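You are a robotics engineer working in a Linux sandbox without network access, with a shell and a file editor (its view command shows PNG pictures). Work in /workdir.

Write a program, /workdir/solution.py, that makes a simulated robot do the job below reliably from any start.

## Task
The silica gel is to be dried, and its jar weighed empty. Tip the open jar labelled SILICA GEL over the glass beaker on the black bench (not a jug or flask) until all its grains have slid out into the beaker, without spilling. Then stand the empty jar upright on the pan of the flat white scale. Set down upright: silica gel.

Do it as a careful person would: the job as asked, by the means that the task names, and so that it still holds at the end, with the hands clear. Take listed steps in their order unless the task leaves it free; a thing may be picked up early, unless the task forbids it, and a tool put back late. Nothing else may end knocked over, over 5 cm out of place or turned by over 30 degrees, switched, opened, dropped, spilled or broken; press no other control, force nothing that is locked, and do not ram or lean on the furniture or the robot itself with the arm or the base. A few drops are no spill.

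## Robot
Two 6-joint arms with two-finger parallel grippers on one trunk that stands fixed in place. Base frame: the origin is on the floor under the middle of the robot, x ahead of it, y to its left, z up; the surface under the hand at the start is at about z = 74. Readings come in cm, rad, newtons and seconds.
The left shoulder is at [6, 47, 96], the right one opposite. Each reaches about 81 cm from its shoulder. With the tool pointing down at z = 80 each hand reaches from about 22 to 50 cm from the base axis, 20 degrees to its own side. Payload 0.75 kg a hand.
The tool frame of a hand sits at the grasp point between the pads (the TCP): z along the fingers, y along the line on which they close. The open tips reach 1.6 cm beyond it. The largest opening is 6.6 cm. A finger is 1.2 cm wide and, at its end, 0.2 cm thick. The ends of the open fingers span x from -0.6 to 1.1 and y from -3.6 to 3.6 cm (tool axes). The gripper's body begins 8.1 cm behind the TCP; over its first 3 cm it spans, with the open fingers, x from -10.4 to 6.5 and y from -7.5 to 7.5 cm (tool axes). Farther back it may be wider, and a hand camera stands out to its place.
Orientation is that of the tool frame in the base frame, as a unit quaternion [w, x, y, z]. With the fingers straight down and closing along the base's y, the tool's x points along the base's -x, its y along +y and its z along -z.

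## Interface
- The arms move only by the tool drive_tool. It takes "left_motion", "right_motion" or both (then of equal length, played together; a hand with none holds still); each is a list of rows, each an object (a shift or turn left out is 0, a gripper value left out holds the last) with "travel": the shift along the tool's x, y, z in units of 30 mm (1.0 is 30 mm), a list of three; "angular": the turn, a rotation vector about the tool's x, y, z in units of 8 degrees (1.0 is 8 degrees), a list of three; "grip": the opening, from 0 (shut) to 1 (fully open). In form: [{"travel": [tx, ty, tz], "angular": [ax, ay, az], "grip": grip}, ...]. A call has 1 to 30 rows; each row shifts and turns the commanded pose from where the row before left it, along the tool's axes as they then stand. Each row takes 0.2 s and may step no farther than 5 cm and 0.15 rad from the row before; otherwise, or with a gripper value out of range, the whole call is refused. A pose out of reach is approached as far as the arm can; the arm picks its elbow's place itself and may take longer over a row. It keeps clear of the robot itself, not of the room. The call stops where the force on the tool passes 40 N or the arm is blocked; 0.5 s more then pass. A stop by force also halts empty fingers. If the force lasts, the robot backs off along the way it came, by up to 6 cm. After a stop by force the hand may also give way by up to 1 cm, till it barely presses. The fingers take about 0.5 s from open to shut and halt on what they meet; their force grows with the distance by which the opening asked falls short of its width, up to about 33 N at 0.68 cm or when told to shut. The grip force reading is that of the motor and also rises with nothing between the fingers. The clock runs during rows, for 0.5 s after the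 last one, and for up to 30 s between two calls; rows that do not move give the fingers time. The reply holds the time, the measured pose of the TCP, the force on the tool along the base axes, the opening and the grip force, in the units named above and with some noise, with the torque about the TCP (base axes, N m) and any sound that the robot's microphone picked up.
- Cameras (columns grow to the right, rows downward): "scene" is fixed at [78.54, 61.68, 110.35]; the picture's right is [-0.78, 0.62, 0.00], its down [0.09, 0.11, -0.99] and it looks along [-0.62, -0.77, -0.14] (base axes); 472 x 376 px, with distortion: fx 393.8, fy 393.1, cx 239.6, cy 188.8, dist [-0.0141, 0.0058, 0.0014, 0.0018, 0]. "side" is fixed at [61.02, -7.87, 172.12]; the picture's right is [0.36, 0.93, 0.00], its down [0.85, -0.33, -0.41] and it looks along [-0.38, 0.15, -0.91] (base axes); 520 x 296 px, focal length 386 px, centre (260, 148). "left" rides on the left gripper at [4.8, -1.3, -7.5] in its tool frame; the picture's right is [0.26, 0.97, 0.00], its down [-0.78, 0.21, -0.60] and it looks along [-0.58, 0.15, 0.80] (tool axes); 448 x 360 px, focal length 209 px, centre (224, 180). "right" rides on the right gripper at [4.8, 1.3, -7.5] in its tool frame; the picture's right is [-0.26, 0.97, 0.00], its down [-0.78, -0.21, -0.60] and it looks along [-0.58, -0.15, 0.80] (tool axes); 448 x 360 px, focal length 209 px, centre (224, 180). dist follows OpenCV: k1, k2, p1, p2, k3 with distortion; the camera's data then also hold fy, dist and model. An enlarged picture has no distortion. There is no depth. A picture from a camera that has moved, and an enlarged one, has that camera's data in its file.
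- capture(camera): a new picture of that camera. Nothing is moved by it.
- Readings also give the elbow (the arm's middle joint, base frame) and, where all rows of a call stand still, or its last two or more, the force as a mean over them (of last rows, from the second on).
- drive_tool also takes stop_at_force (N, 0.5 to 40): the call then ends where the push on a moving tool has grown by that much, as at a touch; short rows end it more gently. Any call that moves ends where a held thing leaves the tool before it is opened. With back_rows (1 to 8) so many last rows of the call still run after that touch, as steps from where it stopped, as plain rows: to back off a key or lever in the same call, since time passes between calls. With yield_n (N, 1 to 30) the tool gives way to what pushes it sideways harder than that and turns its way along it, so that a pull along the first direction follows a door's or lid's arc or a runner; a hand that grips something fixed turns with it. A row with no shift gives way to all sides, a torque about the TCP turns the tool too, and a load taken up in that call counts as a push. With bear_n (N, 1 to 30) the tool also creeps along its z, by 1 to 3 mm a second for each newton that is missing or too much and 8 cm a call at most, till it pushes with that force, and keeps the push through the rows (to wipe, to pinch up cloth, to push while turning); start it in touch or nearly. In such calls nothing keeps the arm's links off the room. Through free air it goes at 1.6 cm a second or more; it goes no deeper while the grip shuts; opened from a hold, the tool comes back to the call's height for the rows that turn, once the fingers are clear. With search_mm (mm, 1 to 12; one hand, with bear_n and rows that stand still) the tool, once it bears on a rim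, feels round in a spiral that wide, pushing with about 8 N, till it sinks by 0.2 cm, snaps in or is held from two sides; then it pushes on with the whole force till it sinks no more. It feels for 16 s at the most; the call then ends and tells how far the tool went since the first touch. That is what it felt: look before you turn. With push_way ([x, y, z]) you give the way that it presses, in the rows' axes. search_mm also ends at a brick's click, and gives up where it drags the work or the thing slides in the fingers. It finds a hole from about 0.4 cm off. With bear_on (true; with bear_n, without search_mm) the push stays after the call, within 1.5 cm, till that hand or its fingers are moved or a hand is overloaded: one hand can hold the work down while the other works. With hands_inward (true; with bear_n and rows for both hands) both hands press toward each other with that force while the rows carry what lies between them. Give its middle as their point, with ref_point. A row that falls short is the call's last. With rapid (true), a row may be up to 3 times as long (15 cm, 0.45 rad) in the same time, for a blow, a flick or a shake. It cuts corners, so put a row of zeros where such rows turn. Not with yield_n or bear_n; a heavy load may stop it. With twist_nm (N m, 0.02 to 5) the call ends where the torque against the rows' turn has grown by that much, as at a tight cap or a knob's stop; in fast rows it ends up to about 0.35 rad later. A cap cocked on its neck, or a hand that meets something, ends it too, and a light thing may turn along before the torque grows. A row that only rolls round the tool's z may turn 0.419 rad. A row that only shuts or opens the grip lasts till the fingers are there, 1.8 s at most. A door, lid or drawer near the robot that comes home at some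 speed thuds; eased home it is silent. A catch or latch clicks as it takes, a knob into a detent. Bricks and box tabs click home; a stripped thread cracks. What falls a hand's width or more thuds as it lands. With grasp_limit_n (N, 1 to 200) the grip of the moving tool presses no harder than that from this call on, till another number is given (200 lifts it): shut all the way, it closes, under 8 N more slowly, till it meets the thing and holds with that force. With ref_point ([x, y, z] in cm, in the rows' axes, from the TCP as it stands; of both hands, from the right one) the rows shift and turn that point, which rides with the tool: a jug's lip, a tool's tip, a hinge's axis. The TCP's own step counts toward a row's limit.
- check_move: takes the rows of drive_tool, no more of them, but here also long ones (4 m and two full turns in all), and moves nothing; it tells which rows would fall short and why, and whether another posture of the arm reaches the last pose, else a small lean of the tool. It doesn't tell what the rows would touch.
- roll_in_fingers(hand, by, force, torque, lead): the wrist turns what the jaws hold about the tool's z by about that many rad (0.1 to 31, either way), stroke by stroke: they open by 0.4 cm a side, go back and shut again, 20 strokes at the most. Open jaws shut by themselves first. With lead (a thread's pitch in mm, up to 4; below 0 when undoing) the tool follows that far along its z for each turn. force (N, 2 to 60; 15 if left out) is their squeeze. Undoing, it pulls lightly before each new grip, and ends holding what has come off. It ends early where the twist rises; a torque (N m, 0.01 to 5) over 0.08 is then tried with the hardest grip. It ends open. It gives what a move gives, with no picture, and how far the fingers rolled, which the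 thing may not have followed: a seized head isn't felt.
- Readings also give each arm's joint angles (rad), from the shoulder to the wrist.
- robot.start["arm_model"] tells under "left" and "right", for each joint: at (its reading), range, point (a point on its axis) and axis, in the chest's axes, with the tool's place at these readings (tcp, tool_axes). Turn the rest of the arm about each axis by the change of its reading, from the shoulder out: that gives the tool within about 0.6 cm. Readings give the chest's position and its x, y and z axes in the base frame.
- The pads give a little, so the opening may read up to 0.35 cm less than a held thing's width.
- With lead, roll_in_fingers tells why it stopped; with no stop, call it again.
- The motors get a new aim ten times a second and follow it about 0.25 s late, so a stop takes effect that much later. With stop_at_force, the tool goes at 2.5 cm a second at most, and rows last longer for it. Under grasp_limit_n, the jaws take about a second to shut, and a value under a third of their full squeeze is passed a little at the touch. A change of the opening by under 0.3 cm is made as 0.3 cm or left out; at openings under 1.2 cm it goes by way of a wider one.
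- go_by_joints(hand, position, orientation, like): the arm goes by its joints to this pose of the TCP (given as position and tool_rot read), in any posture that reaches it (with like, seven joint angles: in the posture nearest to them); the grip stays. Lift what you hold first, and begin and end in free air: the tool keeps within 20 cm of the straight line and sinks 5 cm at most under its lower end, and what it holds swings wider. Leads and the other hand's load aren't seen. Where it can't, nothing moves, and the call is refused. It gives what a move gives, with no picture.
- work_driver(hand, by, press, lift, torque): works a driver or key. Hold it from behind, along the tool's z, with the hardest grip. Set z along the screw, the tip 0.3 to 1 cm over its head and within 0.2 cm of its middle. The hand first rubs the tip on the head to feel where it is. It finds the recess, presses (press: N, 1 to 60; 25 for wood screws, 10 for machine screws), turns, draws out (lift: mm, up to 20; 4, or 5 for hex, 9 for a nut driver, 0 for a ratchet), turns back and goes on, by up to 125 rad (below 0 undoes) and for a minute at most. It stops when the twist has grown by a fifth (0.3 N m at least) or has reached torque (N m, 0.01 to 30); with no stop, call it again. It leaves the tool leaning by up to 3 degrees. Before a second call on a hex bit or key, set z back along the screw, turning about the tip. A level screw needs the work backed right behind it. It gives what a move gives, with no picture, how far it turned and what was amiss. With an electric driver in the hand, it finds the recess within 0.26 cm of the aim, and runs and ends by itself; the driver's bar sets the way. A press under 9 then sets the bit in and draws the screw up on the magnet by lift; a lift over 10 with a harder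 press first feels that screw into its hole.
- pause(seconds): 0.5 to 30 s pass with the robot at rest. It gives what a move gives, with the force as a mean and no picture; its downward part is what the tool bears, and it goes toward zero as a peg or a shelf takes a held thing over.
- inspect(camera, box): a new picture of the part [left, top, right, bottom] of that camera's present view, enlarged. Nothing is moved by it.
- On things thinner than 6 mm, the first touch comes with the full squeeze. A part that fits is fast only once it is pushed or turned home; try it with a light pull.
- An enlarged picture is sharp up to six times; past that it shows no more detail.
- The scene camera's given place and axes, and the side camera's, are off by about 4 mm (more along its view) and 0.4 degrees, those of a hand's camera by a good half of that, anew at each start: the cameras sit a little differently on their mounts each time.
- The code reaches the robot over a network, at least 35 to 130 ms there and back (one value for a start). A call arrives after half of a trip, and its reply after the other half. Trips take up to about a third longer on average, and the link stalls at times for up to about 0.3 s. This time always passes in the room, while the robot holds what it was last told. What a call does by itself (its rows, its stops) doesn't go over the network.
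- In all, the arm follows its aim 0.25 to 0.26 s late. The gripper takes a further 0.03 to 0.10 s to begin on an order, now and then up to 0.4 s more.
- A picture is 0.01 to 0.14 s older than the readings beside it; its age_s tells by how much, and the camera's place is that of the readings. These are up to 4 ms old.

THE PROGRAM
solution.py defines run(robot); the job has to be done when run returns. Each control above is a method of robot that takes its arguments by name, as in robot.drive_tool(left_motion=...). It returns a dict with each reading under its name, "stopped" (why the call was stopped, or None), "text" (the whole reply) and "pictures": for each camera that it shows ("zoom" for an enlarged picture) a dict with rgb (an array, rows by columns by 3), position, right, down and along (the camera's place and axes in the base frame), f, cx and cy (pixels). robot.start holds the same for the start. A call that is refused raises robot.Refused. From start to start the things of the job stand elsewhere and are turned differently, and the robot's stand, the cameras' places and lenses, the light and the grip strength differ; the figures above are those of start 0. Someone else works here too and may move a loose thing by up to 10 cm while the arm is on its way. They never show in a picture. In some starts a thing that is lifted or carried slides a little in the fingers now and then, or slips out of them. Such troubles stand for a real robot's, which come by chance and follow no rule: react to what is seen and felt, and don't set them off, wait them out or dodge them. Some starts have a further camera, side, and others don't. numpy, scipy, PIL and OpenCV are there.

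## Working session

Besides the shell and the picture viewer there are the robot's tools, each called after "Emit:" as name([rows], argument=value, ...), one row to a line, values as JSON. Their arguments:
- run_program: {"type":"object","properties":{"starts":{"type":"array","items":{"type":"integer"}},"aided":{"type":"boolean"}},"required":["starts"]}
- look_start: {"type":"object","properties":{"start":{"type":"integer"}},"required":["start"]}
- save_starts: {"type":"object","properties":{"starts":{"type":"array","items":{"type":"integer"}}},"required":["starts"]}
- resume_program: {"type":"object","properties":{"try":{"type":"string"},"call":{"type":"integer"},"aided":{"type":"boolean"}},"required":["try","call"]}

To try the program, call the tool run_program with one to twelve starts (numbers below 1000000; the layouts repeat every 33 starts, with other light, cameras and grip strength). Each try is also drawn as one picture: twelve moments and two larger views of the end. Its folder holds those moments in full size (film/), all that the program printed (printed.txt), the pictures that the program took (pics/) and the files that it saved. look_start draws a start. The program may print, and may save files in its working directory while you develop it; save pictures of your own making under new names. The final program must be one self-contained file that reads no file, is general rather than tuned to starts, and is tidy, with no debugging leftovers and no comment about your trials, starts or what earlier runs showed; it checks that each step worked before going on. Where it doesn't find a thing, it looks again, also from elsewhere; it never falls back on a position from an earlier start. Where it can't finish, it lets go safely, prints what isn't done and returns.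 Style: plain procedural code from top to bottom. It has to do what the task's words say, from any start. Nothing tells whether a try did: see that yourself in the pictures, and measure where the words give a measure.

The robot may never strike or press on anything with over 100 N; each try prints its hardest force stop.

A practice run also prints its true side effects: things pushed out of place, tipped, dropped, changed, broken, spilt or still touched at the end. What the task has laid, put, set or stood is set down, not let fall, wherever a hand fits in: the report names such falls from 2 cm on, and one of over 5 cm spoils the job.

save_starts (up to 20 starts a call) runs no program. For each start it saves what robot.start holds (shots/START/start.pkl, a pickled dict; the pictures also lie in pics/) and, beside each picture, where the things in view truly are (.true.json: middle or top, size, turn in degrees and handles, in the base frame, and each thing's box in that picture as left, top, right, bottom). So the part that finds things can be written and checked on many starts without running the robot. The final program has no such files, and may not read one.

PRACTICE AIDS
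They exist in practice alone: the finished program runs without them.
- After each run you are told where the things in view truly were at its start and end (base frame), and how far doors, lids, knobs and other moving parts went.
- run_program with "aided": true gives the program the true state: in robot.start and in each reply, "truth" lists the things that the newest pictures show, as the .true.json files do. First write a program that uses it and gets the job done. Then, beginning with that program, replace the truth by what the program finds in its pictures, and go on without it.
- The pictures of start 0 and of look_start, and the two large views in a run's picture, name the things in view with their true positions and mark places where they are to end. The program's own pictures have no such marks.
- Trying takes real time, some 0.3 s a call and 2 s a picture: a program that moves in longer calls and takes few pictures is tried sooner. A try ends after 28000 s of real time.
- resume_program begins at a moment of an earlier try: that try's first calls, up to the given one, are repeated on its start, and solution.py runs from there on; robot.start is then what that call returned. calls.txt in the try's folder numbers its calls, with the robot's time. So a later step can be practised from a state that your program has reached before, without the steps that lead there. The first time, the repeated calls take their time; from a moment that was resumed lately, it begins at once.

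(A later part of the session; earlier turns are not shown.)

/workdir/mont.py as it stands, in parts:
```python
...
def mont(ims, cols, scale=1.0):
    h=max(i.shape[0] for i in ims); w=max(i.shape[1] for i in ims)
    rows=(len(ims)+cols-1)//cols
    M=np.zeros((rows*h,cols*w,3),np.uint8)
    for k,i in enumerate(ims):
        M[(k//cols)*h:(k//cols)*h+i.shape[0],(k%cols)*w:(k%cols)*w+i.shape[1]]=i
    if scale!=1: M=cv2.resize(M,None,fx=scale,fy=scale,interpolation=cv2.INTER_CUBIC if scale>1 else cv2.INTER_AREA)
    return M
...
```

Emit:
run_program(starts=[132014,136549,141052,145571,150091,154626,159126,163650,168185,172713,177240,181743])

```text
start 132014: the program ran to its end; ended at 126 s after 162 calls; force stops 0; side effects: none; picture: runs/026_start132014/film.png
truly, at the start (base frame, cm): silica gel jar middle [48.2, -11.8, 78.6], turned -110.0 degrees; lab beaker middle [43.1, 23.9, 78.7], turned 99.0 degrees; bench scale pan top [32.3, -22.0, 75.8], turned -90.0 degrees; bench scale middle [30.5, -22.0, 74.9], turned -90.0 degrees; bench scale tare button middle [21.9, -27.5, 75.9], slid to -0.0 (shut 0.0, open 0.2); lab thermometer middle [21.0, 25.0, 74.5], turned -90.0 degrees; soapy water tray middle [47.8, -25.0, 76.1], turned -90.0 degrees; slit foam collar middle [66.5, -23.7, 90.7]; foam pad middle [66.2, -23.4, 88.2]; ultrasonic cleaner lid middle [66.2, -24.6, 86.7], turned to -0.0 degrees (shut 0.0, open 100.0); ultrasonic cleaner start key middle [65.4, -14.3, 81.5], slid to -0.0 (shut 0.0, open 0.2); marker pen middle [55.5, 17.5, 74.9], turned -82.0 degrees
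truly, at the end (base frame, cm): silica gel jar middle [31.5, -21.6, 80.4], turned -124.0 degrees; lab beaker middle [43.1, 23.9, 78.7], turned 99.0 degrees; bench scale pan top [32.3, -22.0, 75.8], turned -90.0 degrees; front organiser lid middle [59.7, 42.7, 89.6], turned to -0.0 degrees (shut 0.0, open 100.0); lid middle [49.0, 51.0, 82.9], turned -90.0 degrees; bench scale middle [30.5, -22.0, 74.9], turned -90.0 degrees; measuring jug middle [54.0, -50.0, 81.2], turned -70.0 degrees; soapy water tray middle [47.8, -25.0, 76.1], turned -90.0 degrees; lab thermometer middle [21.0, 25.0, 74.5], turned -90.0 degrees; second organiser lid middle [65.4, 42.7, 89.6], turned to -0.0 degrees (shut 0.0, open 100.0); silica sand jar middle [49.0, 51.0, 78.6], turned -90.0 degrees; slit foam collar middle [66.5, -23.7, 90.7]; foam pad middle [66.2, -23.4, 88.2]; ultrasonic cleaner lid middle [66.2, -24.6, 86.7], turned to -0.0 degrees (shut 0.0, open 100.0); water jug middle [28.5, -69.5, 84.5], turned -140.0 degrees; third organiser lid middle [71.1, 42.7, 89.6], turned to -0.0 degrees (shut 0.0, open 100.0)
truly, parts that move: bench scale tare button slides from 0 (shut) to 2 (open) mm: -0 at the start, -0 to -0 on the way, -0 at the end; ultrasonic cleaner lid turns from 0 (shut) to 100 (open) degrees: -0 at the start, -0 to -0 on the way, -0 at the end; ultrasonic cleaner start key slides from 0 (shut) to 2 (open) mm: -0 at the start, -0 to -0 on the way, -0 at the end; front organiser lid turns from 0 (shut) to 100 (open) degrees: -0 at the start, -0 to -0 on the way, -0 at the end; second organiser lid turns from 0 (shut) to 100 (open) degrees: -0 at the start, -0 to -0 on the way, -0 at the end; third organiser lid turns from 0 (shut) to 100 (open) degrees: -0 at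 the start, -0 to -0 on the way, -0 at the end; spare valve knob turns from 0 (shut) to 180 (open) degrees: -0 at the start, -0 to -0 on the way, -0 at the end; rear organiser lid turns from 0 (shut) to 100 (open) degrees: -0 at the start, -0 to -0 on the way, -0 at the end
Done: the gel is poured and the jar stands on the scale.

start 136549: the program ran to its end; ended at 214 s after 298 calls; force stops 0; side effects: none; picture: runs/026_start136549/film.png
truly, at the start (base frame, cm): silica gel jar middle [49.2, -9.1, 78.6], turned 158.0 degrees; lab beaker middle [43.7, 2.2, 78.7], turned 93.0 degrees; bench scale pan top [32.3, -22.0, 75.8], turned -90.0 degrees; bench scale middle [30.5, -22.0, 74.9], turned -90.0 degrees; bench scale tare button middle [21.9, -27.5, 75.9], slid to -0.0 (shut 0.0, open 0.2); lab thermometer middle [21.0, 25.0, 74.5], turned -90.0 degrees; soapy water tray middle [47.8, -25.0, 76.1], turned -90.0 degrees; marker pen middle [55.5, 17.5, 74.9], turned -82.0 degrees; slit foam collar middle [66.5, -23.7, 90.7]
truly, at the end (base frame, cm): silica gel jar middle [32.6, -21.4, 80.4], turned -156.0 degrees; lab beaker middle [43.7, 2.2, 78.7], turned 93.0 degrees; bench scale pan top [32.3, -22.0, 75.8], turned -90.0 degrees; front organiser lid middle [59.7, 42.7, 89.6], turned to -0.0 degrees (shut 0.0, open 100.0); lid middle [49.0, 51.0, 82.9], turned -90.0 degrees; bench scale tare button middle [21.9, -27.5, 75.9], slid to -0.0 (shut 0.0, open 0.2); bench scale middle [30.5, -22.0, 74.9], turned -90.0 degrees; measuring jug middle [54.0, -50.0, 81.2], turned -70.0 degrees; soapy water tray middle [47.8, -25.0, 76.1], turned -90.0 degrees; lab thermometer middle [21.0, 25.0, 74.5], turned -90.0 degrees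; slit foam collar middle [66.5, -23.7, 90.7]; second organiser lid middle [65.4, 42.7, 89.6], turned to -0.0 degrees (shut 0.0, open 100.0); silica sand jar middle [49.0, 51.0, 78.6], turned -90.0 degrees; foam pad middle [66.2, -23.4, 88.2]; ultrasonic cleaner lid middle [66.2, -24.6, 86.7], turned to -0.0 degrees (shut 0.0, open 100.0); water jug middle [28.5, -69.5, 84.5], turned -140.0 degrees
truly, parts that move: bench scale tare button slides from 0 (shut) to 2 (open) mm: -0 at the start, -0 to -0 on the way, -0 at the end; front organiser lid turns from 0 (shut) to 100 (open) degrees: -0 at the start, -0 to -0 on the way, -0 at the end; second organiser lid turns from 0 (shut) to 100 (open) degrees: -0 at the start, -0 to -0 on the way, -0 at the end; third organiser lid turns from 0 (shut) to 100 (open) degrees: -0 at the start, -0 to -0 on the way, -0 at the end; ultrasonic cleaner lid turns from 0 (shut) to 100 (open) degrees: -0 at the start, -0 to -0 on the way, -0 at the end; ultrasonic cleaner start key slides from 0 (shut) to 2 (open) mm: -0 at the start, -0 to -0 on the way, -0 at the end; spare valve knob turns from 0 (shut) to 180 (open) degrees: -0 at the start, -0 to -0 on the way, -0 at the end
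Done: the gel is poured and the jar stands on the scale.

start 141052: the program ran to its end; ended at 133 s after 168 calls; force stops 0; side effects: none; picture: runs/026_start141052/film.png
truly, at the start (base frame, cm): silica gel jar middle [53.6, -9.2, 78.6], turned 88.0 degrees; lab beaker middle [50.6, 5.1, 78.7], turned 90.0 degrees; bench scale pan top [37.3, -22.0, 75.8], turned -90.0 degrees; bench scale tare button middle [26.9, -27.5, 75.9], slid to -0.0 (shut 0.0, open 0.2); bench scale middle [35.5, -22.0, 74.9], turned -90.0 degrees; soapy water tray middle [52.8, -25.0, 76.1], turned -90.0 degrees; lab thermometer middle [26.0, 25.0, 74.5], turned -90.0 degrees; slit foam collar middle [71.5, -23.6, 90.7]; foam pad middle [71.2, -23.4, 88.2]; ultrasonic cleaner lid middle [71.2, -24.6, 86.7], turned to -0.0 degrees (shut 0.0, open 100.0); measuring jug middle [59.0, -50.0, 81.2], turned -70.0 degrees
truly, at the end (base frame, cm): silica gel jar middle [37.6, -20.8, 80.4], turned 134.0 degrees; lab beaker middle [50.6, 5.1, 78.7], turned 90.0 degrees; bench scale pan top [37.3, -22.0, 75.8], turned -90.0 degrees; bench scale tare button middle [26.9, -27.5, 75.9], slid to -0.0 (shut 0.0, open 0.2); bench scale middle [35.5, -22.0, 74.9], turned -90.0 degrees; lab thermometer middle [26.0, 25.0, 74.5], turned -90.0 degrees; lid middle [54.0, 51.0, 82.9], turned -90.0 degrees; front organiser lid middle [64.7, 42.7, 89.6], turned to -0.0 degrees (shut 0.0, open 100.0); soapy water tray middle [52.8, -25.0, 76.1], turned -90.0 degrees; silica sand jar middle [54.0, 51.0, 78.6], turned -90.0 degrees; measuring jug middle [59.0, -50.0, 81.2], turned -70.0 degrees; second organiser lid middle [70.4, 42.7, 89.6], turned to -0.0 degrees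 (shut 0.0, open 100.0); water jug middle [33.5, -69.5, 84.5], turned -140.0 degrees; slit foam collar middle [71.5, -23.6, 90.7]
truly, parts that move: bench scale tare button slides from 0 (shut) to 2 (open) mm: -0 at the start, -0 to -0 on the way, -0 at the end; ultrasonic cleaner lid turns from 0 (shut) to 100 (open) degrees: -0 at the start, -0 to -0 on the way, -0 at the end; front organiser lid turns from 0 (shut) to 100 (open) degrees: -0 at the start, -0 to -0 on the way, -0 at the end; second organiser lid turns from 0 (shut) to 100 (open) degrees: -0 at the start, -0 to -0 on the way, -0 at the end; ultrasonic cleaner start key slides from 0 (shut) to 2 (open) mm: -0 at the start, -0 to -0 on the way, -0 at the end; spare valve knob turns from 0 (shut) to 180 (open) degrees: -0 at the start, -0 to -0 on the way, -0 at the end
Done: the gel is poured and the jar stands on the scale.

start 145571: the program ran to its end; ended at 564 s after 730 calls; force stops 0; side effects: none; picture: runs/026_start145571/film.png
truly, at the start (base frame, cm): silica gel jar middle [43.2, -8.2, 78.6], turned 121.0 degrees; lab beaker middle [45.7, 2.5, 78.7], turned -157.0 degrees; bench scale pan top [32.3, -22.0, 75.8], turned -90.0 degrees; bench scale middle [30.5, -22.0, 74.9], turned -90.0 degrees; bench scale tare button middle [21.9, -27.5, 75.9], slid to -0.0 (shut 0.0, open 0.2); soapy water tray middle [47.8, -25.0, 76.1], turned -90.0 degrees; lab thermometer middle [21.0, 25.0, 74.5], turned -90.0 degrees; slit foam collar middle [66.5, -23.7, 90.7]; foam pad middle [66.2, -23.4, 88.2]; ultrasonic cleaner lid middle [66.2, -24.6, 86.7], turned to -0.0 degrees (shut 0.0, open 100.0); ultrasonic cleaner start key middle [65.4, -14.3, 81.5], slid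 to -0.0 (shut 0.0, open 0.2); marker pen middle [55.5, 17.5, 74.9], turned -82.0 degrees
truly, at the end (base frame, cm): silica gel jar middle [32.5, -21.6, 80.4], turned 166.0 degrees; lab beaker middle [45.7, 2.5, 78.7], turned -157.0 degrees; bench scale pan top [32.3, -22.0, 75.8], turned -90.0 degrees; front organiser lid middle [59.7, 42.7, 89.6], turned to -0.0 degrees (shut 0.0, open 100.0); lid middle [49.0, 51.0, 82.9], turned -90.0 degrees; bench scale tare button middle [21.9, -27.5, 75.9], slid to -0.0 (shut 0.0, open 0.2); bench scale middle [30.5, -22.0, 74.9], turned -90.0 degrees; measuring jug middle [54.0, -50.0, 81.2], turned -70.0 degrees; soapy water tray middle [47.8, -25.0, 76.1], turned -90.0 degrees; lab thermometer middle [21.0, 25.0, 74.5], turned -90.0 degrees; slit foam collar middle [66.5, -23.7, 90.7]; second organiser lid middle [65.4, 42.7, 89.6], turned to -0.0 degrees (shut 0.0, open 100.0); silica sand jar middle [49.0, 51.0, 78.6], turned -90.0 degrees; foam pad middle [66.2, -23.4, 88.2]; ultrasonic cleaner lid middle [66.2, -24.6, 86.7], turned to -0.0 degrees (shut 0.0, open 100.0); water jug middle [28.5, -69.5, 84.5], turned -140.0 degrees
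truly, parts that move: bench scale tare button slides from 0 (shut) to 2 (open) mm: -0 at the start, -0 to -0 on the way, -0 at the end; ultrasonic cleaner lid turns from 0 (shut) to 100 (open) degrees: -0 at the start, -0 to -0 on the way, -0 at the end; ultrasonic cleaner start key slides from 0 (shut) to 2 (open) mm: -0 at the start, -0 to -0 on the way, -0 at the end; front organiser lid turns from 0 (shut) to 100 (open) degrees: -0 at the start, -0 to -0 on the way, -0 at the end; second organiser lid turns from 0 (shut) to 100 (open) degrees: -0 at the start, -0 to -0 on the way, -0 at the end; third organiser lid turns from 0 (shut) to 100 (open) degrees: -0 at the start, -0 to -0 on the way, -0 at the end; spare valve knob turns from 0 (shut) to 180 (open) degrees: -0 at the start, -0 to -0 on the way, -0 at the end
The jar has slipped out of the fingers.
Done: the gel is poured and the jar stands on the scale.

start 150091: the program ran to its end; ended at 150 s after 210 calls; force stops 0; side effects: none; picture: runs/026_start150091/film.png
truly, at the start (base frame, cm): silica gel jar middle [52.2, -8.3, 78.6], turned 87.0 degrees; lab beaker middle [48.9, 28.4, 78.7], turned 3.0 degrees; bench scale pan top [37.3, -17.0, 75.8], turned -90.0 degrees; bench scale tare button middle [26.9, -22.5, 75.9], slid to -0.0 (shut 0.0, open 0.2); lab thermometer middle [26.0, 30.0, 74.5], turned -90.0 degrees; bench scale middle [35.5, -17.0, 74.9], turned -90.0 degrees; soapy water tray middle [52.8, -20.0, 76.1], turned -90.0 degrees; marker pen middle [60.5, 22.5, 74.9], turned -82.0 degrees
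truly, at the end (base frame, cm): silica gel jar middle [37.2, -17.0, 80.4], turned 95.0 degrees; lab beaker middle [48.9, 28.4, 78.7], turned 3.0 degrees; bench scale pan top [37.3, -17.0, 75.8], turned -90.0 degrees; bench scale tare button middle [26.9, -22.5, 75.9], slid to -0.0 (shut 0.0, open 0.2); lab thermometer middle [26.0, 30.0, 74.5], turned -90.0 degrees; bench scale middle [35.5, -17.0, 74.9], turned -90.0 degrees; water jug middle [33.5, -64.5, 84.5], turned -140.0 degrees; measuring jug middle [59.0, -45.0, 81.2], turned -70.0 degrees; front organiser lid middle [64.7, 47.7, 89.6], turned to -0.0 degrees (shut 0.0, open 100.0); lid middle [54.0, 56.0, 82.9], turned -90.0 degrees; soapy water tray middle [52.8, -20.0, 76.1], turned -90.0 degrees; silica sand jar middle [54.0, 56.0, 78.6], turned -90.0 degrees
truly, parts that move: bench scale tare button slides from 0 (shut) to 2 (open) mm: -0 at the start, -0 to -0 on the way, -0 at the end; front organiser lid turns from 0 (shut) to 100 (open) degrees: -0 at the start, -0 to -0 on the way, -0 at the end; second organiser lid turns from 0 (shut) to 100 (open) degrees: -0 at the start, -0 to -0 on the way, -0 at the end; third organiser lid turns from 0 (shut) to 100 (open) degrees: -0 at the start, -0 to -0 on the way, -0 at the end; rear organiser lid turns from 0 (shut) to 100 (open) degrees: -0 at the start, -0 to -0 on the way, -0 at the end; ultrasonic cleaner start key slides from 0 (shut) to 2 (open) mm: -0 at the start, -0 to -0 on the way, -0 at the end; ultrasonic cleaner lid turns from 0 (shut) to 100 (open) degrees: -0 at the start, -0 to -0 on the way, -0 at the end; spare valve knob turns from 0 (shut) to 180 (open) degrees: -0 at the start, -0 to -0 on the way, -0 at the end
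Done: the gel is poured and the jar stands on the scale.

start 154626: the program ran to its end; ended at 123 s after 164 calls; force stops 0; side effects: none; picture: runs/026_start154626/film.png
truly, at the start (base frame, cm): silica gel jar middle [48.7, -4.8, 78.6], turned 146.0 degrees; lab beaker middle [44.3, 29.3, 78.7], turned -54.0 degrees; bench scale pan top [32.3, -17.0, 75.8], turned -90.0 degrees; bench scale middle [30.5, -17.0, 74.9], turned -90.0 degrees; lab thermometer middle [21.0, 30.0, 74.5], turned -90.0 degrees; bench scale tare button middle [21.9, -22.5, 75.9], slid to -0.0 (shut 0.0, open 0.2); marker pen middle [55.5, 22.5, 74.9], turned -82.0 degrees; soapy water tray middle [47.8, -20.0, 76.1], turned -90.0 degrees; slit foam collar middle [66.5, -18.7, 90.7]
truly, at the end (base frame, cm): silica gel jar middle [32.2, -17.2, 80.4], turned 131.0 degrees; lab beaker middle [44.3, 29.3, 78.7], turned -54.0 degrees; bench scale pan top [32.3, -17.0, 75.8], turned -90.0 degrees; front organiser lid middle [59.7, 47.7, 89.6], turned to -0.0 degrees (shut 0.0, open 100.0); measuring jug middle [54.0, -45.0, 81.2], turned -70.0 degrees; bench scale tare button middle [21.9, -22.5, 75.9], slid to -0.0 (shut 0.0, open 0.2); lab thermometer middle [21.0, 30.0, 74.5], turned -90.0 degrees; lid middle [49.0, 56.0, 82.9], turned -90.0 degrees; bench scale middle [30.5, -17.0, 74.9], turned -90.0 degrees; water jug middle [28.5, -64.5, 84.5], turned -140.0 degrees; soapy water tray middle [47.8, -20.0, 76.1], turned -90.0 degrees; second organiser lid middle [65.4, 47.7, 89.6], turned to -0.0 degrees (shut 0.0, open 100.0); slit foam collar middle [66.5, -18.7, 90.7]; silica sand jar middle [49.0, 56.0, 78.6], turned -90.0 degrees; foam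 pad middle [66.2, -18.4, 88.2]; ultrasonic cleaner lid middle [66.2, -19.6, 86.7], turned to -0.0 degrees (shut 0.0, open 100.0)
truly, parts that move: bench scale tare button slides from 0 (shut) to 2 (open) mm: -0 at the start, -0 to -0 on the way, -0 at the end; front organiser lid turns from 0 (shut) to 100 (open) degrees: -0 at the start, -0 to -0 on the way, -0 at the end; second organiser lid turns from 0 (shut) to 100 (open) degrees: -0 at the start, -0 to -0 on the way, -0 at the end; ultrasonic cleaner lid turns from 0 (shut) to 100 (open) degrees: -0 at the start, -0 to -0 on the way, -0 at the end; third organiser lid turns from 0 (shut) to 100 (open) degrees: -0 at the start, -0 to -0 on the way, -0 at the end; ultrasonic cleaner start key slides from 0 (shut) to 2 (open) mm: -0 at the start, -0 to -0 on the way, -0 at the end; spare valve knob turns from 0 (shut) to 180 (open) degrees: -0 at the start, -0 to -0 on the way, -0 at the end; rear organiser lid turns from 0 (shut) to 100 (open) degrees: -0 at the start, -0 to -0 on the way, -0 at the end
Done: the gel is poured and the jar stands on the scale.

start 159126: the program ran to its end; ended at 122 s after 163 calls; force stops 0; side effects: none; picture: runs/026_start159126/film.png
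truly, at the start (base frame, cm): silica gel jar middle [48.4, 5.0, 78.6], turned 153.0 degrees; lab beaker middle [44.8, 18.5, 78.7], turned 144.0 degrees; bench scale pan top [32.3, -17.0, 75.8], turned -90.0 degrees; bench scale middle [30.5, -17.0, 74.9], turned -90.0 degrees; bench scale tare button middle [21.9, -22.5, 75.9], slid to -0.0 (shut 0.0, open 0.2); lab thermometer middle [21.0, 30.0, 74.5], turned -90.0 degrees; soapy water tray middle [47.8, -20.0, 76.1], turned -90.0 degrees; slit foam collar middle [66.5, -18.6, 90.7]
truly, at the end (base frame, cm): silica gel jar middle [30.8, -17.5, 80.4], turned 91.0 degrees; lab beaker middle [44.8, 18.5, 78.7], turned 144.0 degrees; bench scale pan top [32.3, -17.0, 75.8], turned -90.0 degrees; measuring jug middle [54.0, -45.0, 81.2], turned -70.0 degrees; front organiser lid middle [59.7, 47.7, 89.6], turned to -0.0 degrees (shut 0.0, open 100.0); lab thermometer middle [21.0, 30.0, 74.5], turned -90.0 degrees; bench scale middle [30.5, -17.0, 74.9], turned -90.0 degrees; lid middle [49.0, 56.0, 82.9], turned -90.0 degrees; water jug middle [28.5, -64.5, 84.5], turned -140.0 degrees; soapy water tray middle [47.8, -20.0, 76.1], turned -90.0 degrees; slit foam collar middle [66.5, -18.6, 90.7]; second organiser lid middle [65.4, 47.7, 89.6], turned to -0.0 degrees (shut 0.0, open 100.0); foam pad middle [66.2, -18.4, 88.2]; ultrasonic cleaner lid middle [66.2, -19.6, 86.7], turned to -0.0 degrees (shut 0.0, open 100.0); silica sand jar middle [49.0, 56.0, 78.6], turned -90.0 degrees; wash bottle middle [49.1, -62.1, 84.5], turned -50.0 degrees
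truly, parts that move: bench scale tare button slides from 0 (shut) to 2 (open) mm: -0 at the start, -0 to -0 on the way, -0 at the end; front organiser lid turns from 0 (shut) to 100 (open) degrees: -0 at the start, -0 to -0 on the way, -0 at the end; second organiser lid turns from 0 (shut) to 100 (open) degrees: -0 at the start, -0 to -0 on the way, -0 at the end; ultrasonic cleaner lid turns from 0 (shut) to 100 (open) degrees: -0 at the start, -0 to -0 on the way, -0 at the end; ultrasonic cleaner start key slides from 0 (shut) to 2 (open) mm: -0 at the start, -0 to -0 on the way, -0 at the end; spare valve knob turns from 0 (shut) to 180 (open) degrees: -0 at the start, -0 to -0 on the way, -0 at the end; third organiser lid turns from 0 (shut) to 100 (open) degrees: -0 at the start, -0 to -0 on the way, -0 at the end; rear organiser lid turns from 0 (shut) to 100 (open) degrees: -0 at the start, -0 to -0 on the way, -0 at the end
Done: the gel is poured and the jar stands on the scale.

start 163650: the program ran to its end; ended at 118 s after 161 calls; force stops 0; side effects: none; picture: runs/026_start163650/film.png
truly, at the start (base frame, cm): silica gel jar middle [53.6, -0.5, 78.6], turned -36.0 degrees; lab beaker middle [50.6, 24.2, 78.7], turned -55.0 degrees; bench scale pan top [37.3, -17.0, 75.8], turned -90.0 degrees; bench scale tare button middle [26.9, -22.5, 75.9], slid to -0.0 (shut 0.0, open 0.2); bench scale middle [35.5, -17.0, 74.9], turned -90.0 degrees; lab thermometer middle [26.0, 30.0, 74.5], turned -90.0 degrees
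truly, at the end (base frame, cm): silica gel jar middle [37.9, -17.2, 80.4], turned -49.0 degrees; lab beaker middle [50.6, 24.2, 78.7], turned -55.0 degrees; bench scale pan top [37.3, -17.0, 75.8], turned -90.0 degrees; lab thermometer middle [26.0, 30.0, 74.5], turned -90.0 degrees; bench scale tare button middle [26.9, -22.5, 75.9], slid to -0.0 (shut 0.0, open 0.2); bench scale middle [35.5, -17.0, 74.9], turned -90.0 degrees; front organiser lid middle [64.7, 47.7, 89.6], turned to -0.0 degrees (shut 0.0, open 100.0); water jug middle [33.5, -64.5, 84.5], turned -140.0 degrees; lid middle [54.0, 56.0, 82.9], turned -90.0 degrees; measuring jug middle [59.0, -45.0, 81.2], turned -70.0 degrees; soapy water tray middle [52.8, -20.0, 76.1], turned -90.0 degrees; silica sand jar middle [54.0, 56.0, 78.6], turned -90.0 degrees; second organiser lid middle [70.4, 47.7, 89.6], turned to -0.0 degrees (shut 0.0, open 100.0)
truly, parts that move: bench scale tare button slides from 0 (shut) to 2 (open) mm: -0 at the start, -0 to -0 on the way, -0 at the end; front organiser lid turns from 0 (shut) to 100 (open) degrees: -0 at the start, -0 to -0 on the way, -0 at the end; second organiser lid turns from 0 (shut) to 100 (open) degrees: -0 at the start, -0 to -0 on the way, -0 at the end; third organiser lid turns from 0 (shut) to 100 (open) degrees: -0 at the start, -0 to -0 on the way, -0 at the end; rear organiser lid turns from 0 (shut) to 100 (open) degrees: -0 at the start, -0 to -0 on the way, -0 at the end; ultrasonic cleaner start key slides from 0 (shut) to 2 (open) mm: -0 at the start, -0 to -0 on the way, -0 at the end; ultrasonic cleaner lid turns from 0 (shut) to 100 (open) degrees: -0 at the start, -0 to -0 on the way, -0 at the end; spare valve knob turns from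 0 (shut) to 180 (open) degrees: -0 at the start, -0 to -0 on the way, -0 at the end
Done: the gel is poured and the jar stands on the scale.

start 168185: the program ran to its end; ended at 144 s after 203 calls; force stops 0; side effects: none; picture: runs/026_start168185/film.png
truly, at the start (base frame, cm): silica gel jar middle [46.2, 1.3, 78.6], turned -50.0 degrees; lab beaker middle [44.6, 17.4, 78.7], turned 172.0 degrees; bench scale pan top [32.3, -17.0, 75.8], turned -90.0 degrees; bench scale middle [30.5, -17.0, 74.9], turned -90.0 degrees; bench scale tare button middle [21.9, -22.5, 75.9], slid to -0.0 (shut 0.0, open 0.2); lab thermometer middle [21.0, 30.0, 74.5], turned -90.0 degrees; soapy water tray middle [47.8, -20.0, 76.1], turned -90.0 degrees; marker pen middle [55.5, 22.5, 74.9], turned -82.0 degrees; slit foam collar middle [66.5, -18.7, 90.7]; foam pad middle [66.2, -18.4, 88.2]
truly, at the end (base frame, cm): silica gel jar middle [33.2, -16.8, 80.4], turned -82.0 degrees; lab beaker middle [44.6, 17.4, 78.7], turned 172.0 degrees; bench scale pan top [32.3, -17.0, 75.8], turned -90.0 degrees; front organiser lid middle [59.7, 47.7, 89.6], turned to -0.0 degrees (shut 0.0, open 100.0); measuring jug middle [54.0, -45.0, 81.2], turned -70.0 degrees; bench scale tare button middle [21.9, -22.5, 75.9], slid to -0.0 (shut 0.0, open 0.2); lab thermometer middle [21.0, 30.0, 74.5], turned -90.0 degrees; lid middle [49.0, 56.0, 82.9], turned -90.0 degrees; bench scale middle [30.5, -17.0, 74.9], turned -90.0 degrees; water jug middle [28.5, -64.5, 84.5], turned -140.0 degrees; soapy water tray middle [47.8, -20.0, 76.1], turned -90.0 degrees; second organiser lid middle [65.4, 47.7, 89.6], turned to -0.0 degrees (shut 0.0, open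 100.0); slit foam collar middle [66.5, -18.7, 90.7]; silica sand jar middle [49.0, 56.0, 78.6], turned -90.0 degrees; foam pad middle [66.2, -18.4, 88.2]; ultrasonic cleaner lid middle [66.2, -19.6, 86.7], turned to -0.0 degrees (shut 0.0, open 100.0)
truly, parts that move: bench scale tare button slides from 0 (shut) to 2 (open) mm: -0 at the start, -0 to -0 on the way, -0 at the end; front organiser lid turns from 0 (shut) to 100 (open) degrees: -0 at the start, -0 to -0 on the way, -0 at the end; second organiser lid turns from 0 (shut) to 100 (open) degrees: -0 at the start, -0 to -0 on the way, -0 at the end; ultrasonic cleaner lid turns from 0 (shut) to 100 (open) degrees: -0 at the start, -0 to -0 on the way, -0 at the end; ultrasonic cleaner start key slides from 0 (shut) to 2 (open) mm: -0 at the start, -0 to -0 on the way, -0 at the end; spare valve knob turns from 0 (shut) to 180 (open) degrees: -0 at the start, -0 to -0 on the way, -0 at the end; third organiser lid turns from 0 (shut) to 100 (open) degrees: -0 at the start, -0 to -0 on the way, -0 at the end; rear organiser lid turns from 0 (shut) to 100 (open) degrees: -0 at the start, -0 to -0 on the way, -0 at the end
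Done: the gel is poured and the jar stands on the scale.

start 172713: the program ran to its end; ended at 131 s after 162 calls; force stops 0; side effects: none; picture: runs/026_start172713/film.png
truly, at the start (base frame, cm): silica gel jar middle [49.8, 4.2, 78.6], turned 6.0 degrees; lab beaker middle [43.1, 17.4, 78.7], turned -149.0 degrees; bench scale pan top [32.3, -17.0, 75.8], turned -90.0 degrees; bench scale middle [30.5, -17.0, 74.9], turned -90.0 degrees; bench scale tare button middle [21.9, -22.5, 75.9], slid to -0.0 (shut 0.0, open 0.2); lab thermometer middle [21.0, 30.0, 74.5], turned -90.0 degrees; soapy water tray middle [47.8, -20.0, 76.1], turned -90.0 degrees; marker pen middle [55.5, 22.5, 74.9], turned -82.0 degrees; slit foam collar middle [66.5, -18.7, 90.7]; foam pad middle [66.2, -18.4, 88.2]
truly, at the end (base frame, cm): silica gel jar middle [32.6, -17.7, 80.4], turned -72.0 degrees; lab beaker middle [43.1, 17.4, 78.7], turned -149.0 degrees; bench scale pan top [32.3, -17.0, 75.8], turned -90.0 degrees; front organiser lid middle [59.7, 47.7, 89.6], turned to -0.0 degrees (shut 0.0, open 100.0); measuring jug middle [54.0, -45.0, 81.2], turned -70.0 degrees; bench scale tare button middle [21.9, -22.5, 75.9], slid to -0.0 (shut 0.0, open 0.2); lab thermometer middle [21.0, 30.0, 74.5], turned -90.0 degrees; lid middle [49.0, 56.0, 82.9], turned -90.0 degrees; bench scale middle [30.5, -17.0, 74.9], turned -90.0 degrees; second organiser lid middle [65.4, 47.7, 89.6], turned to -0.0 degrees (shut 0.0, open 100.0); soapy water tray middle [47.8, -20.0, 76.1], turned -90.0 degrees; slit foam collar middle [66.5, -18.7, 90.7]; silica sand jar middle [49.0, 56.0, 78.6], turned -90.0 degrees; foam pad middle [66.2, -18.4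, 88.2]; marker pen middle [55.5, 22.5, 74.9], turned -82.0 degrees; ultrasonic cleaner lid middle [66.2, -19.6, 86.7], turned to -0.0 degrees (shut 0.0, open 100.0)
truly, parts that move: bench scale tare button slides from 0 (shut) to 2 (open) mm: -0 at the start, -0 to -0 on the way, -0 at the end; front organiser lid turns from 0 (shut) to 100 (open) degrees: -0 at the start, -0 to -0 on the way, -0 at the end; second organiser lid turns from 0 (shut) to 100 (open) degrees: -0 at the start, -0 to -0 on the way, -0 at the end; ultrasonic cleaner lid turns from 0 (shut) to 100 (open) degrees: -0 at the start, -0 to -0 on the way, -0 at the end; spare valve knob turns from 0 (shut) to 180 (open) degrees: -0 at the start, -0 to -0 on the way, -0 at the end; ultrasonic cleaner start key slides from 0 (shut) to 2 (open) mm: -0 at the start, -0 to -0 on the way, -0 at the end; third organiser lid turns from 0 (shut) to 100 (open) degrees: -0 at the start, -0 to -0 on the way, -0 at the end; rear organiser lid turns from 0 (shut) to 100 (open) degrees: -0 at the start, -0 to -0 on the way, -0 at the end
Done: the gel is poured and the jar stands on the scale.

start 177240: the program ran to its end; ended at 142 s after 208 calls; force stops 0; side effects: gel jar tipped; picture: runs/026_start177240/film.png
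truly, at the start (base frame, cm): silica gel jar middle [44.7, 0.4, 78.6], turned -102.0 degrees; lab beaker middle [45.3, 19.8, 78.7], turned 159.0 degrees; bench scale pan top [32.3, -17.0, 75.8], turned -90.0 degrees; bench scale middle [30.5, -17.0, 74.9], turned -90.0 degrees; bench scale tare button middle [21.9, -22.5, 75.9], slid to -0.0 (shut 0.0, open 0.2); lab thermometer middle [21.0, 30.0, 74.5], turned -90.0 degrees; soapy water tray middle [47.8, -20.0, 76.1], turned -90.0 degrees; marker pen middle [55.5, 22.5, 74.9], turned -82.0 degrees; slit foam collar middle [66.5, -18.7, 90.7]; foam pad middle [66.2, -18.4, 88.2]
truly, at the end (base frame, cm): silica gel jar middle [40.9, 3.9, 77.0], turned -144.0 degrees; lab beaker middle [45.3, 19.8, 78.7], turned 159.0 degrees; bench scale pan top [32.3, -17.0, 75.8], turned -90.0 degrees; front organiser lid middle [59.7, 47.7, 89.6], turned to -0.0 degrees (shut 0.0, open 100.0); lid middle [49.0, 56.0, 82.9], turned -90.0 degrees; measuring jug middle [54.0, -45.0, 81.2], turned -70.0 degrees; lab thermometer middle [21.0, 30.0, 74.5], turned -90.0 degrees; bench scale middle [30.5, -17.0, 74.9], turned -90.0 degrees; second organiser lid middle [65.4, 47.7, 89.6], turned to -0.0 degrees (shut 0.0, open 100.0); silica sand jar middle [49.0, 56.0, 78.6], turned -90.0 degrees; soapy water tray middle [47.8, -20.0, 76.1], turned -90.0 degrees; water jug middle [28.5, -64.5, 84.5], turned -140.0 degrees; slit foam collar middle [66.5, -18.7, 90.7]; foam pad middle [66.2, -18.4, 88.2]; ultrasonic cleaner lid middle [66.2, -19.6, 86.7], turned to -0.0 degrees (shut 0.0, open 100.0); third organiser lid middle [71.1, 47.7, 89.6], turned to -0.0 degrees (shut 0.0, open 100.0)
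truly, parts that move: bench scale tare button slides from 0 (shut) to 2 (open) mm: -0 at the start, -0 to -0 on the way, -0 at the end; front organiser lid turns from 0 (shut) to 100 (open) degrees: -0 at the start, -0 to -0 on the way, -0 at the end; second organiser lid turns from 0 (shut) to 100 (open) degrees: -0 at the start, -0 to -0 on the way, -0 at the end; ultrasonic cleaner lid turns from 0 (shut) to 100 (open) degrees: -0 at the start, -0 to -0 on the way, -0 at the end; third organiser lid turns from 0 (shut) to 100 (open) degrees: -0 at the start, -0 to -0 on the way, -0 at the end; ultrasonic cleaner start key slides from 0 (shut) to 2 (open) mm: -0 at the start, -0 to -0 on the way, -0 at the end; spare valve knob turns from 0 (shut) to 180 (open) degrees: -0 at the start, -0 to -0 on the way, -0 at the end
The jar sits badly in the fingers and is put back.
The jar has slipped out of the fingers.
Not done, as jar, beaker and scale were not all found. The gel is not poured; the jar is not on the scale.

start 181743: the program ran to its end; ended at 120 s after 164 calls; force stops 0; side effects: none; picture: runs/026_start181743/film.png
truly, at the start (base frame, cm): silica gel jar middle [45.4, 5.4, 78.6], turned 103.0 degrees; lab beaker middle [43.4, 23.0, 78.7], turned 24.0 degrees; bench scale pan top [32.3, -17.0, 75.8], turned -90.0 degrees; bench scale middle [30.5, -17.0, 74.9], turned -90.0 degrees; bench scale tare button middle [21.9, -22.5, 75.9], slid to -0.0 (shut 0.0, open 0.2); lab thermometer middle [21.0, 30.0, 74.5], turned -90.0 degrees; soapy water tray middle [47.8, -20.0, 76.1], turned -90.0 degrees; marker pen middle [55.5, 22.5, 74.9], turned -82.0 degrees; slit foam collar middle [66.5, -18.7, 90.7]; foam pad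 middle [66.2, -18.4, 88.2]
truly, at the end (base frame, cm): silica gel jar middle [32.2, -16.7, 80.4], turned 68.0 degrees; lab beaker middle [43.4, 23.0, 78.7], turned 24.0 degrees; bench scale pan top [32.3, -17.0, 75.8], turned -90.0 degrees; front organiser lid middle [59.7, 47.7, 89.6], turned to -0.0 degrees (shut 0.0, open 100.0); measuring jug middle [54.0, -45.0, 81.2], turned -70.0 degrees; lid middle [49.0, 56.0, 82.9], turned -90.0 degrees; lab thermometer middle [21.0, 30.0, 74.5], turned -90.0 degrees; bench scale middle [30.5, -17.0, 74.9], turned -90.0 degrees; water jug middle [28.5, -64.5, 84.5], turned -140.0 degrees; second organiser lid middle [65.4, 47.7, 89.6], turned to -0.0 degrees (shut 0.0, open 100.0); soapy water tray middle [47.8, -20.0, 76.1], turned -90.0 degrees; silica sand jar middle [49.0, 56.0, 78.6], turned -90.0 degrees; slit foam collar middle [66.5, -18.7, 90.7]; foam pad middle [66.2, -18.4, 88.2]; ultrasonic cleaner lid middle [66.2, -19.6, 86.7], turned to -0.0 degrees (shut 0.0, open 100.0); marker pen middle [55.5, 22.5, 74.9], turned -82.0 degrees
truly, parts that move: bench scale tare button slides from 0 (shut) to 2 (open) mm: -0 at the start, -0 to -0 on the way, -0 at the end; front organiser lid turns from 0 (shut) to 100 (open) degrees: -0 at the start, -0 to -0 on the way, -0 at the end; second organiser lid turns from 0 (shut) to 100 (open) degrees: -0 at the start, -0 to -0 on the way, -0 at the end; ultrasonic cleaner lid turns from 0 (shut) to 100 (open) degrees: -0 at the start, -0 to -0 on the way, -0 at the end; third organiser lid turns from 0 (shut) to 100 (open) degrees: -0 at the start, -0 to -0 on the way, -0 at the end; ultrasonic cleaner start key slides from 0 (shut) to 2 (open) mm: -0 at the start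, -0 to -0 on the way, -0 at the end; spare valve knob turns from 0 (shut) to 180 (open) degrees: -0 at the start, -0 to -0 on the way, -0 at the end; rear organiser lid turns from 0 (shut) to 100 (open) degrees: -0 at the start, -0 to -0 on the way, -0 at the end
Done: the gel is poured and the jar stands on the scale.
```

View /workdir/runs/026_start177240/film.png

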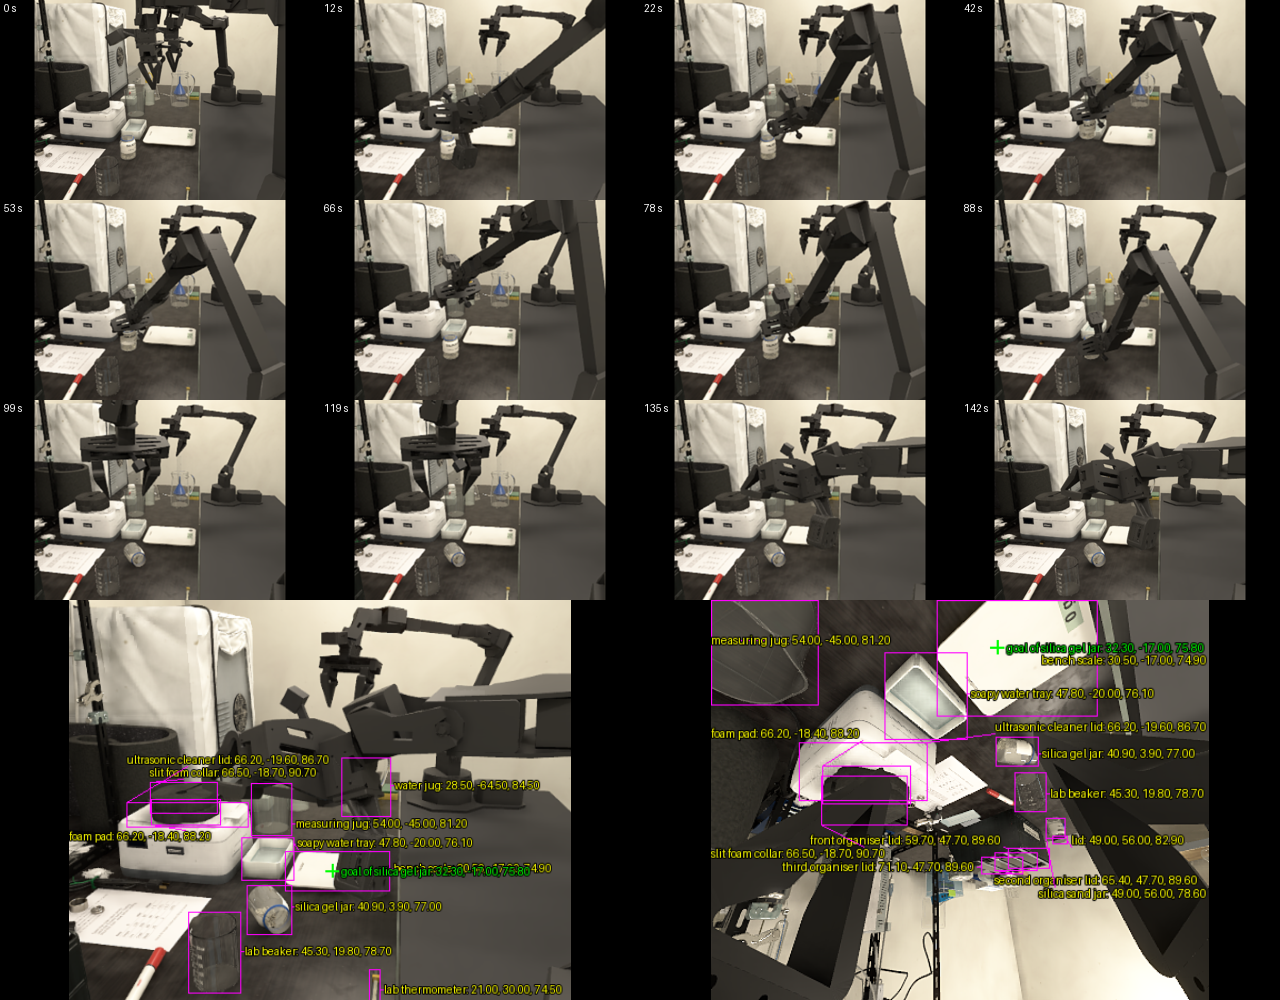

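```bash
cd /workdir/runs/026_start177240 && ls; ls pics | head -30; ls pics | wc -l; cut -c1-200 calls.txt | head -130
```

```text
calls.txt
film
film.png
pics
printed.txt
solution.py
000_left.json
000_left.png
000_right.json
000_right.png
000_scene.json
000_scene.png
000_side.json
000_side.png
003_zoom.json
003_zoom.png
004_zoom.json
004_zoom.png
005_zoom.json
005_zoom.png
007_zoom.json
007_zoom.png
008_zoom.json
008_zoom.png
009_zoom.json
009_zoom.png
010_zoom.json
010_zoom.png
011_zoom.json
011_zoom.png
012_zoom.json
012_zoom.png
013_zoom.json
013_zoom.png
014_zoom.json
014_zoom.png
326
1 2.1 s go_by_joints
2 4.2 s go_by_joints
3 4.3 s inspect
4 4.8 s inspect
5 5.2 s inspect
6 5.5 s inspect
7 5.8 s inspect
8 6.2 s inspect
9 6.6 s inspect
10 6.9 s inspect
11 7.0 s inspect
12 7.1 s inspect
13 7.3 s inspect
14 7.5 s inspect
15 7.6 s inspect
16 7.6 s inspect
17 7.7 s inspect
18 12.0 s go_by_joints
19 12.0 s inspect
20 12.3 s inspect
21 12.6 s inspect
22 12.9 s inspect
23 13.3 s inspect
24 13.4 s inspect
25 13.4 s inspect
26 13.5 s inspect
27 16.4 s go_by_joints
28 16.5 s inspect
29 16.8 s inspect
30 17.1 s inspect
31 17.4 s inspect
32 17.7 s inspect
33 17.8 s inspect
34 17.8 s inspect
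35 17.9 s inspect
36 20.4 s go_by_joints
37 22.1 s drive_tool
38 22.9 s drive_tool
39 22.9 s inspect
40 23.2 s inspect
41 23.4 s inspect
42 23.7 s inspect
43 24.1 s inspect
44 24.2 s inspect
45 24.3 s inspect
46 25.5 s drive_tool
47 25.5 s inspect
48 25.8 s inspect
49 26.1 s inspect
50 26.4 s inspect
51 26.7 s inspect
52 26.8 s inspect
53 26.9 s inspect
54 28.9 s drive_tool
55 30.4 s drive_tool
56 31.4 s drive_tool
57 32.9 s drive_tool
58 36.9 s drive_tool
59 36.9 s inspect
60 37.2 s inspect
61 37.3 s inspect
62 37.8 s inspect
63 41.1 s drive_tool
64 41.1 s inspect
65 41.5 s inspect
66 41.9 s inspect
67 42.4 s inspect
68 43.7 s drive_tool
69 45.1 s drive_tool
70 46.2 s drive_tool
71 47.2 s drive_tool
72 47.3 s inspect
73 47.6 s inspect
74 47.9 s inspect
75 48.3 s inspect
76 49.6 s drive_tool
77 51.0 s drive_tool
78 51.9 s drive_tool
79 52.9 s drive_tool
80 53.0 s inspect
81 53.4 s inspect
82 53.8 s inspect
83 54.2 s inspect
84 55.9 s drive_tool
85 57.0 s drive_tool
86 58.0 s drive_tool
87 59.3 s drive_tool
88 60.3 s drive_tool
89 61.0 s drive_tool
90 61.8 s drive_tool
91 66.2 s drive_tool
92 68.2 s go_by_joints
93 68.2 s inspect
94 68.6 s inspect
95 68.9 s inspect
96 69.2 s inspect
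97 69.6 s inspect
98 69.7 s inspect
99 69.8 s inspect
100 69.9 s inspect
101 70.0 s inspect
102 70.1 s inspect
103 70.1 s inspect
104 70.2 s inspect
105 72.8 s go_by_joints
106 72.9 s inspect
107 73.2 s inspect
108 73.4 s inspect
109 73.7 s inspect
110 74.0 s inspect
111 74.1 s inspect
112 74.2 s inspect
113 74.3 s inspect
114 76.5 s go_by_joints
115 77.9 s drive_tool
116 78.6 s drive_tool
117 78.7 s inspect
118 79.0 s inspect
119 79.3 s inspect
120 79.5 s inspect
121 79.9 s inspect
122 80.0 s inspect
123 80.0 s inspect
124 81.2 s drive_tool
125 82.0 s drive_tool
126 82.1 s inspect
127 82.3 s inspect
128 82.4 s inspect
129 82.6 s inspect
130 83.0 s inspect
```

```bash
cd /workdir/runs/026_start177240 && sed -n 130,160p calls.txt; ls film; cat pics/059_zoom.json; cat ../../mont.py; cat ../../dl.py; cat ../../build.sh; cat ../../src/dev_note.py
```

```text
130 83.0 s inspect
131 83.1 s inspect
132 83.2 s inspect
133 85.5 s drive_tool
134 87.0 s drive_tool
135 88.5 s drive_tool
136 91.5 s drive_tool
137 93.8 s drive_tool
138 94.9 s drive_tool
139 97.6 s go_by_joints
140 97.7 s inspect
141 98.3 s inspect
142 99.1 s inspect
143 99.8 s inspect
144 100.4 s inspect
145 101.1 s inspect
146 101.7 s inspect
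147 102.4 s inspect
148 103.0 s inspect
149 103.1 s inspect
150 103.2 s inspect
151 104.0 s inspect
152 104.1 s inspect
153 104.2 s inspect
154 104.3 s inspect
155 105.0 s inspect
156 108.5 s go_by_joints
157 108.6 s inspect
158 109.1 s inspect
159 109.7 s inspect
160 110.4 s inspect
00_0s.png
01_12s.png
02_22s.png
03_42s.png
04_53s.png
05_66s.png
06_78s.png
07_88s.png
08_99s.png
09_119s.png
10_135s.png
11_142s.png
import sys, cv2, numpy as np
def mont(ims, cols, scale=1.0):
    h=max(i.shape[0] for i in ims); w=max(i.shape[1] for i in ims)
    rows=(len(ims)+cols-1)//cols
    M=np.zeros((rows*h,cols*w,3),np.uint8)
    for k,i in enumerate(ims):
        M[(k//cols)*h:(k//cols)*h+i.shape[0],(k%cols)*w:(k%cols)*w+i.shape[1]]=i
    if scale!=1: M=cv2.resize(M,None,fx=scale,fy=scale,interpolation=cv2.INTER_CUBIC if scale>1 else cv2.INTER_AREA)
    return M
if __name__=='__main__':
    out,cols,scale=sys.argv[1],int(sys.argv[2]),float(sys.argv[3])
    ims=[]
    for f in sys.argv[4:]:
        im=cv2.imread(f)
        cv2.putText(im,f[-32:],(2,12),cv2.FONT_HERSHEY_SIMPLEX,0.4,(0,255,0),1)
        ims.append(im)
    cv2.imwrite(out,mont(ims,cols,scale))
import pickle,glob,cv2,numpy as np
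from mont import mont
def load(d):
    out=[]
    with open(d+'/shots.pkl','rb') as f:
        while True:
            try: s=pickle.load(f)
            except EOFError: break
            s['rgb']=cv2.imdecode(s['rgb'],1); s['unhidden']=cv2.imdecode(s['unhidden'],0).astype(np.float32) if 'unhidden' in s else np.ones(s['rgb'].shape[:2],np.float32); s['run']=d.split('start')[-1]; out.append(s)
    return out
def show(ims,cols,scale=1,out='v/a.png'):
    cv2.imwrite(out,mont(ims,cols,scale))
def bgr(s,text=None,gain=1):
    im=np.clip(s['rgb'][:,:,::-1].astype(np.float32)*gain,0,255).astype(np.uint8).copy()
    cv2.putText(im,text or f"{s['run']} {s['camera']} {s['tag']}",(2,14),0,0.55,(0,255,0),1); return im
def draw(im,uv,col=(0,255,0),closed=True):
    cv2.polylines(im,[np.round((uv-0.5)*16).astype(np.int32)],closed,col,1,cv2.LINE_AA,4)
cd /workdir; cat src/a_head.py src/dev_note.py src/b_motion.py src/c_camera.py src/d_vision.py src/e_bench.py src/f_track.py src/g_job.py > solution.py
[ -n "$1" ] && echo "$1" >> solution.py
python3 -m pyflakes solution.py 2>/dev/null; python3 -c "import ast;ast.parse(open('solution.py').read())"


import pickle, time
np.set_printoptions(precision=2, suppress=True, linewidth=220)
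DEV = {'log': None, 'truth': {}, 'shots': [], 't': 0}
def note(*a, quiet=False, reply=None):
    if reply is not None:
        DEV['t'] = reply['time_s']; DEV['reply'] = reply
        for t in reply.get('truth') or []: DEV['truth'][t['name']] = t
        if not a[2] and not a[3]: return
    if DEV['log'] is None: DEV['log'] = open('log.txt', 'w')
    print('%5.1f' % DEV['t'], *[round(float(x), 2) if isinstance(x, (float, np.floating)) else x for x in a], file=DEV['log'], flush=True)
def keep(shot, tag, **k):
    if shot is None: return
    s = dict(shot, tag=tag, t=DEV['t'], truth=dict(DEV['truth']), **k); s['rgb'] = cv2.imencode('.png', s['rgb'])[1]
    s['unhidden'] = cv2.imencode('.png', s['unhidden'].astype(np.uint8))[1]
    with open('shots.pkl', 'ab') as f: pickle.dump(s, f)
DEV['hide'] = []
def report(world, thing, good):
    m, a = expected(world, thing); t = DEV['truth'].get('lab beaker' if thing == 'beaker' else 'silica gel jar')
    c = m - a * (4.75 if thing == 'beaker' else 3.05)
    note('  =', thing, good, c, 'tilt %.0f' % np.degrees(np.arccos(a[2])), *(('ERR', c - t['centre'], 'tilt', t['tilt']) if t else ()), *(('in hand', world['state'][40:43], np.degrees(world['state'][43:45])) if thing == 'held' else ()))
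DEV['fake'] = None
def scenario():
    import os
    if 'fk' not in DEV:
        DEV['fk'] = {}
        if DEV['fake']:
            for k in range(1000):
                try: os.mkdir('/tmp/scen/%d' % k); break
                except FileExistsError: pass
            DEV['fk'] = dict(DEV['fake'][k % len(DEV['fake'])]); note('SCENARIO', DEV['fk']); print('SCENARIO', DEV['fk'])
            DEV['hide'] = DEV['fk'].get('hide', DEV['hide'])
    return DEV['fk']
def fake(world, stage, arm=None, way=None):
    if stage not in scenario(): return False
    thing, d = DEV['fk'].pop(stage); note('FAKE', stage, thing, d)
    if thing == 'neck':
        set_grip(world, arm, 1); settle(world, arm, on_the_way(arm, way, 0, d)); set_grip(world, arm, 0); note('gap', arm['gap'])
    elif thing == 'scale': world['scale'] = (world['scale'][0] + d, world['scale'][1] + 0.2)
    elif thing: world['state'][SLOT[thing]] += d
    return Truecat: pics/059_zoom.json: No such file or directory
```

```bash
cd /workdir/runs/026_start177240 && ls pics/*.png | sed 's/pics.//;s/_zoom.png//' | tr '\n' ' '; echo; cat pics/064_zoom.json; cd /workdir; python3 - <<'EOF'
import cv2,glob,json
from mont import mont
d='runs/026_start177240/pics/'
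fs=sorted(glob.glob(d+'*_zoom.png'))
sel=[f for f in fs if 58<=int(f.split('/')[-1][:3])<=86]
ims=[]
for f in sel:
    im=cv2.imread(f); s=300/max(im.shape[:2]); im=cv2.resize(im,None,fx=s,fy=s,interpolation=cv2.INTER_AREA)
    cv2.putText(im,f.split('/')[-1][:3],(2,14),0,0.55,(0,255,0),1); ims.append(im)
cv2.imwrite('v/a.png',mont(ims,4))
EOF
```

```text
000_left.png 000_right.png 000_scene.png 000_side.png 003 004 005 007 008 009 010 011 012 013 014 015 016 017 018 021 022 023 024 025 026 027 028 030 031 032 034 035 036 037 038 043 044 045 046 047 048 049 051 052 053 054 055 056 057 065 066 067 068 070 071 072 074 080 081 082 083 089 090 091 092 104 105 106 107 108 109 110 111 112 113 114 115 118 119 120 121 122 123 124 125 130 131 132 133 134 135 136 139 140 141 142 143 145 146 156 157 158 160 161 162 163 164 165 166 167 168 169 170 171 173 175 176 177 178 180 181 182 183 184 185 186 187 188 189 190 191 195 196 197 198 199 200 201 203 204 205 206 207 208 209 210 211 215 216 217 218 219 220 221 222 223 224 225 226 227 228 229 230 cat: pics/064_zoom.json: No such file or directory
```

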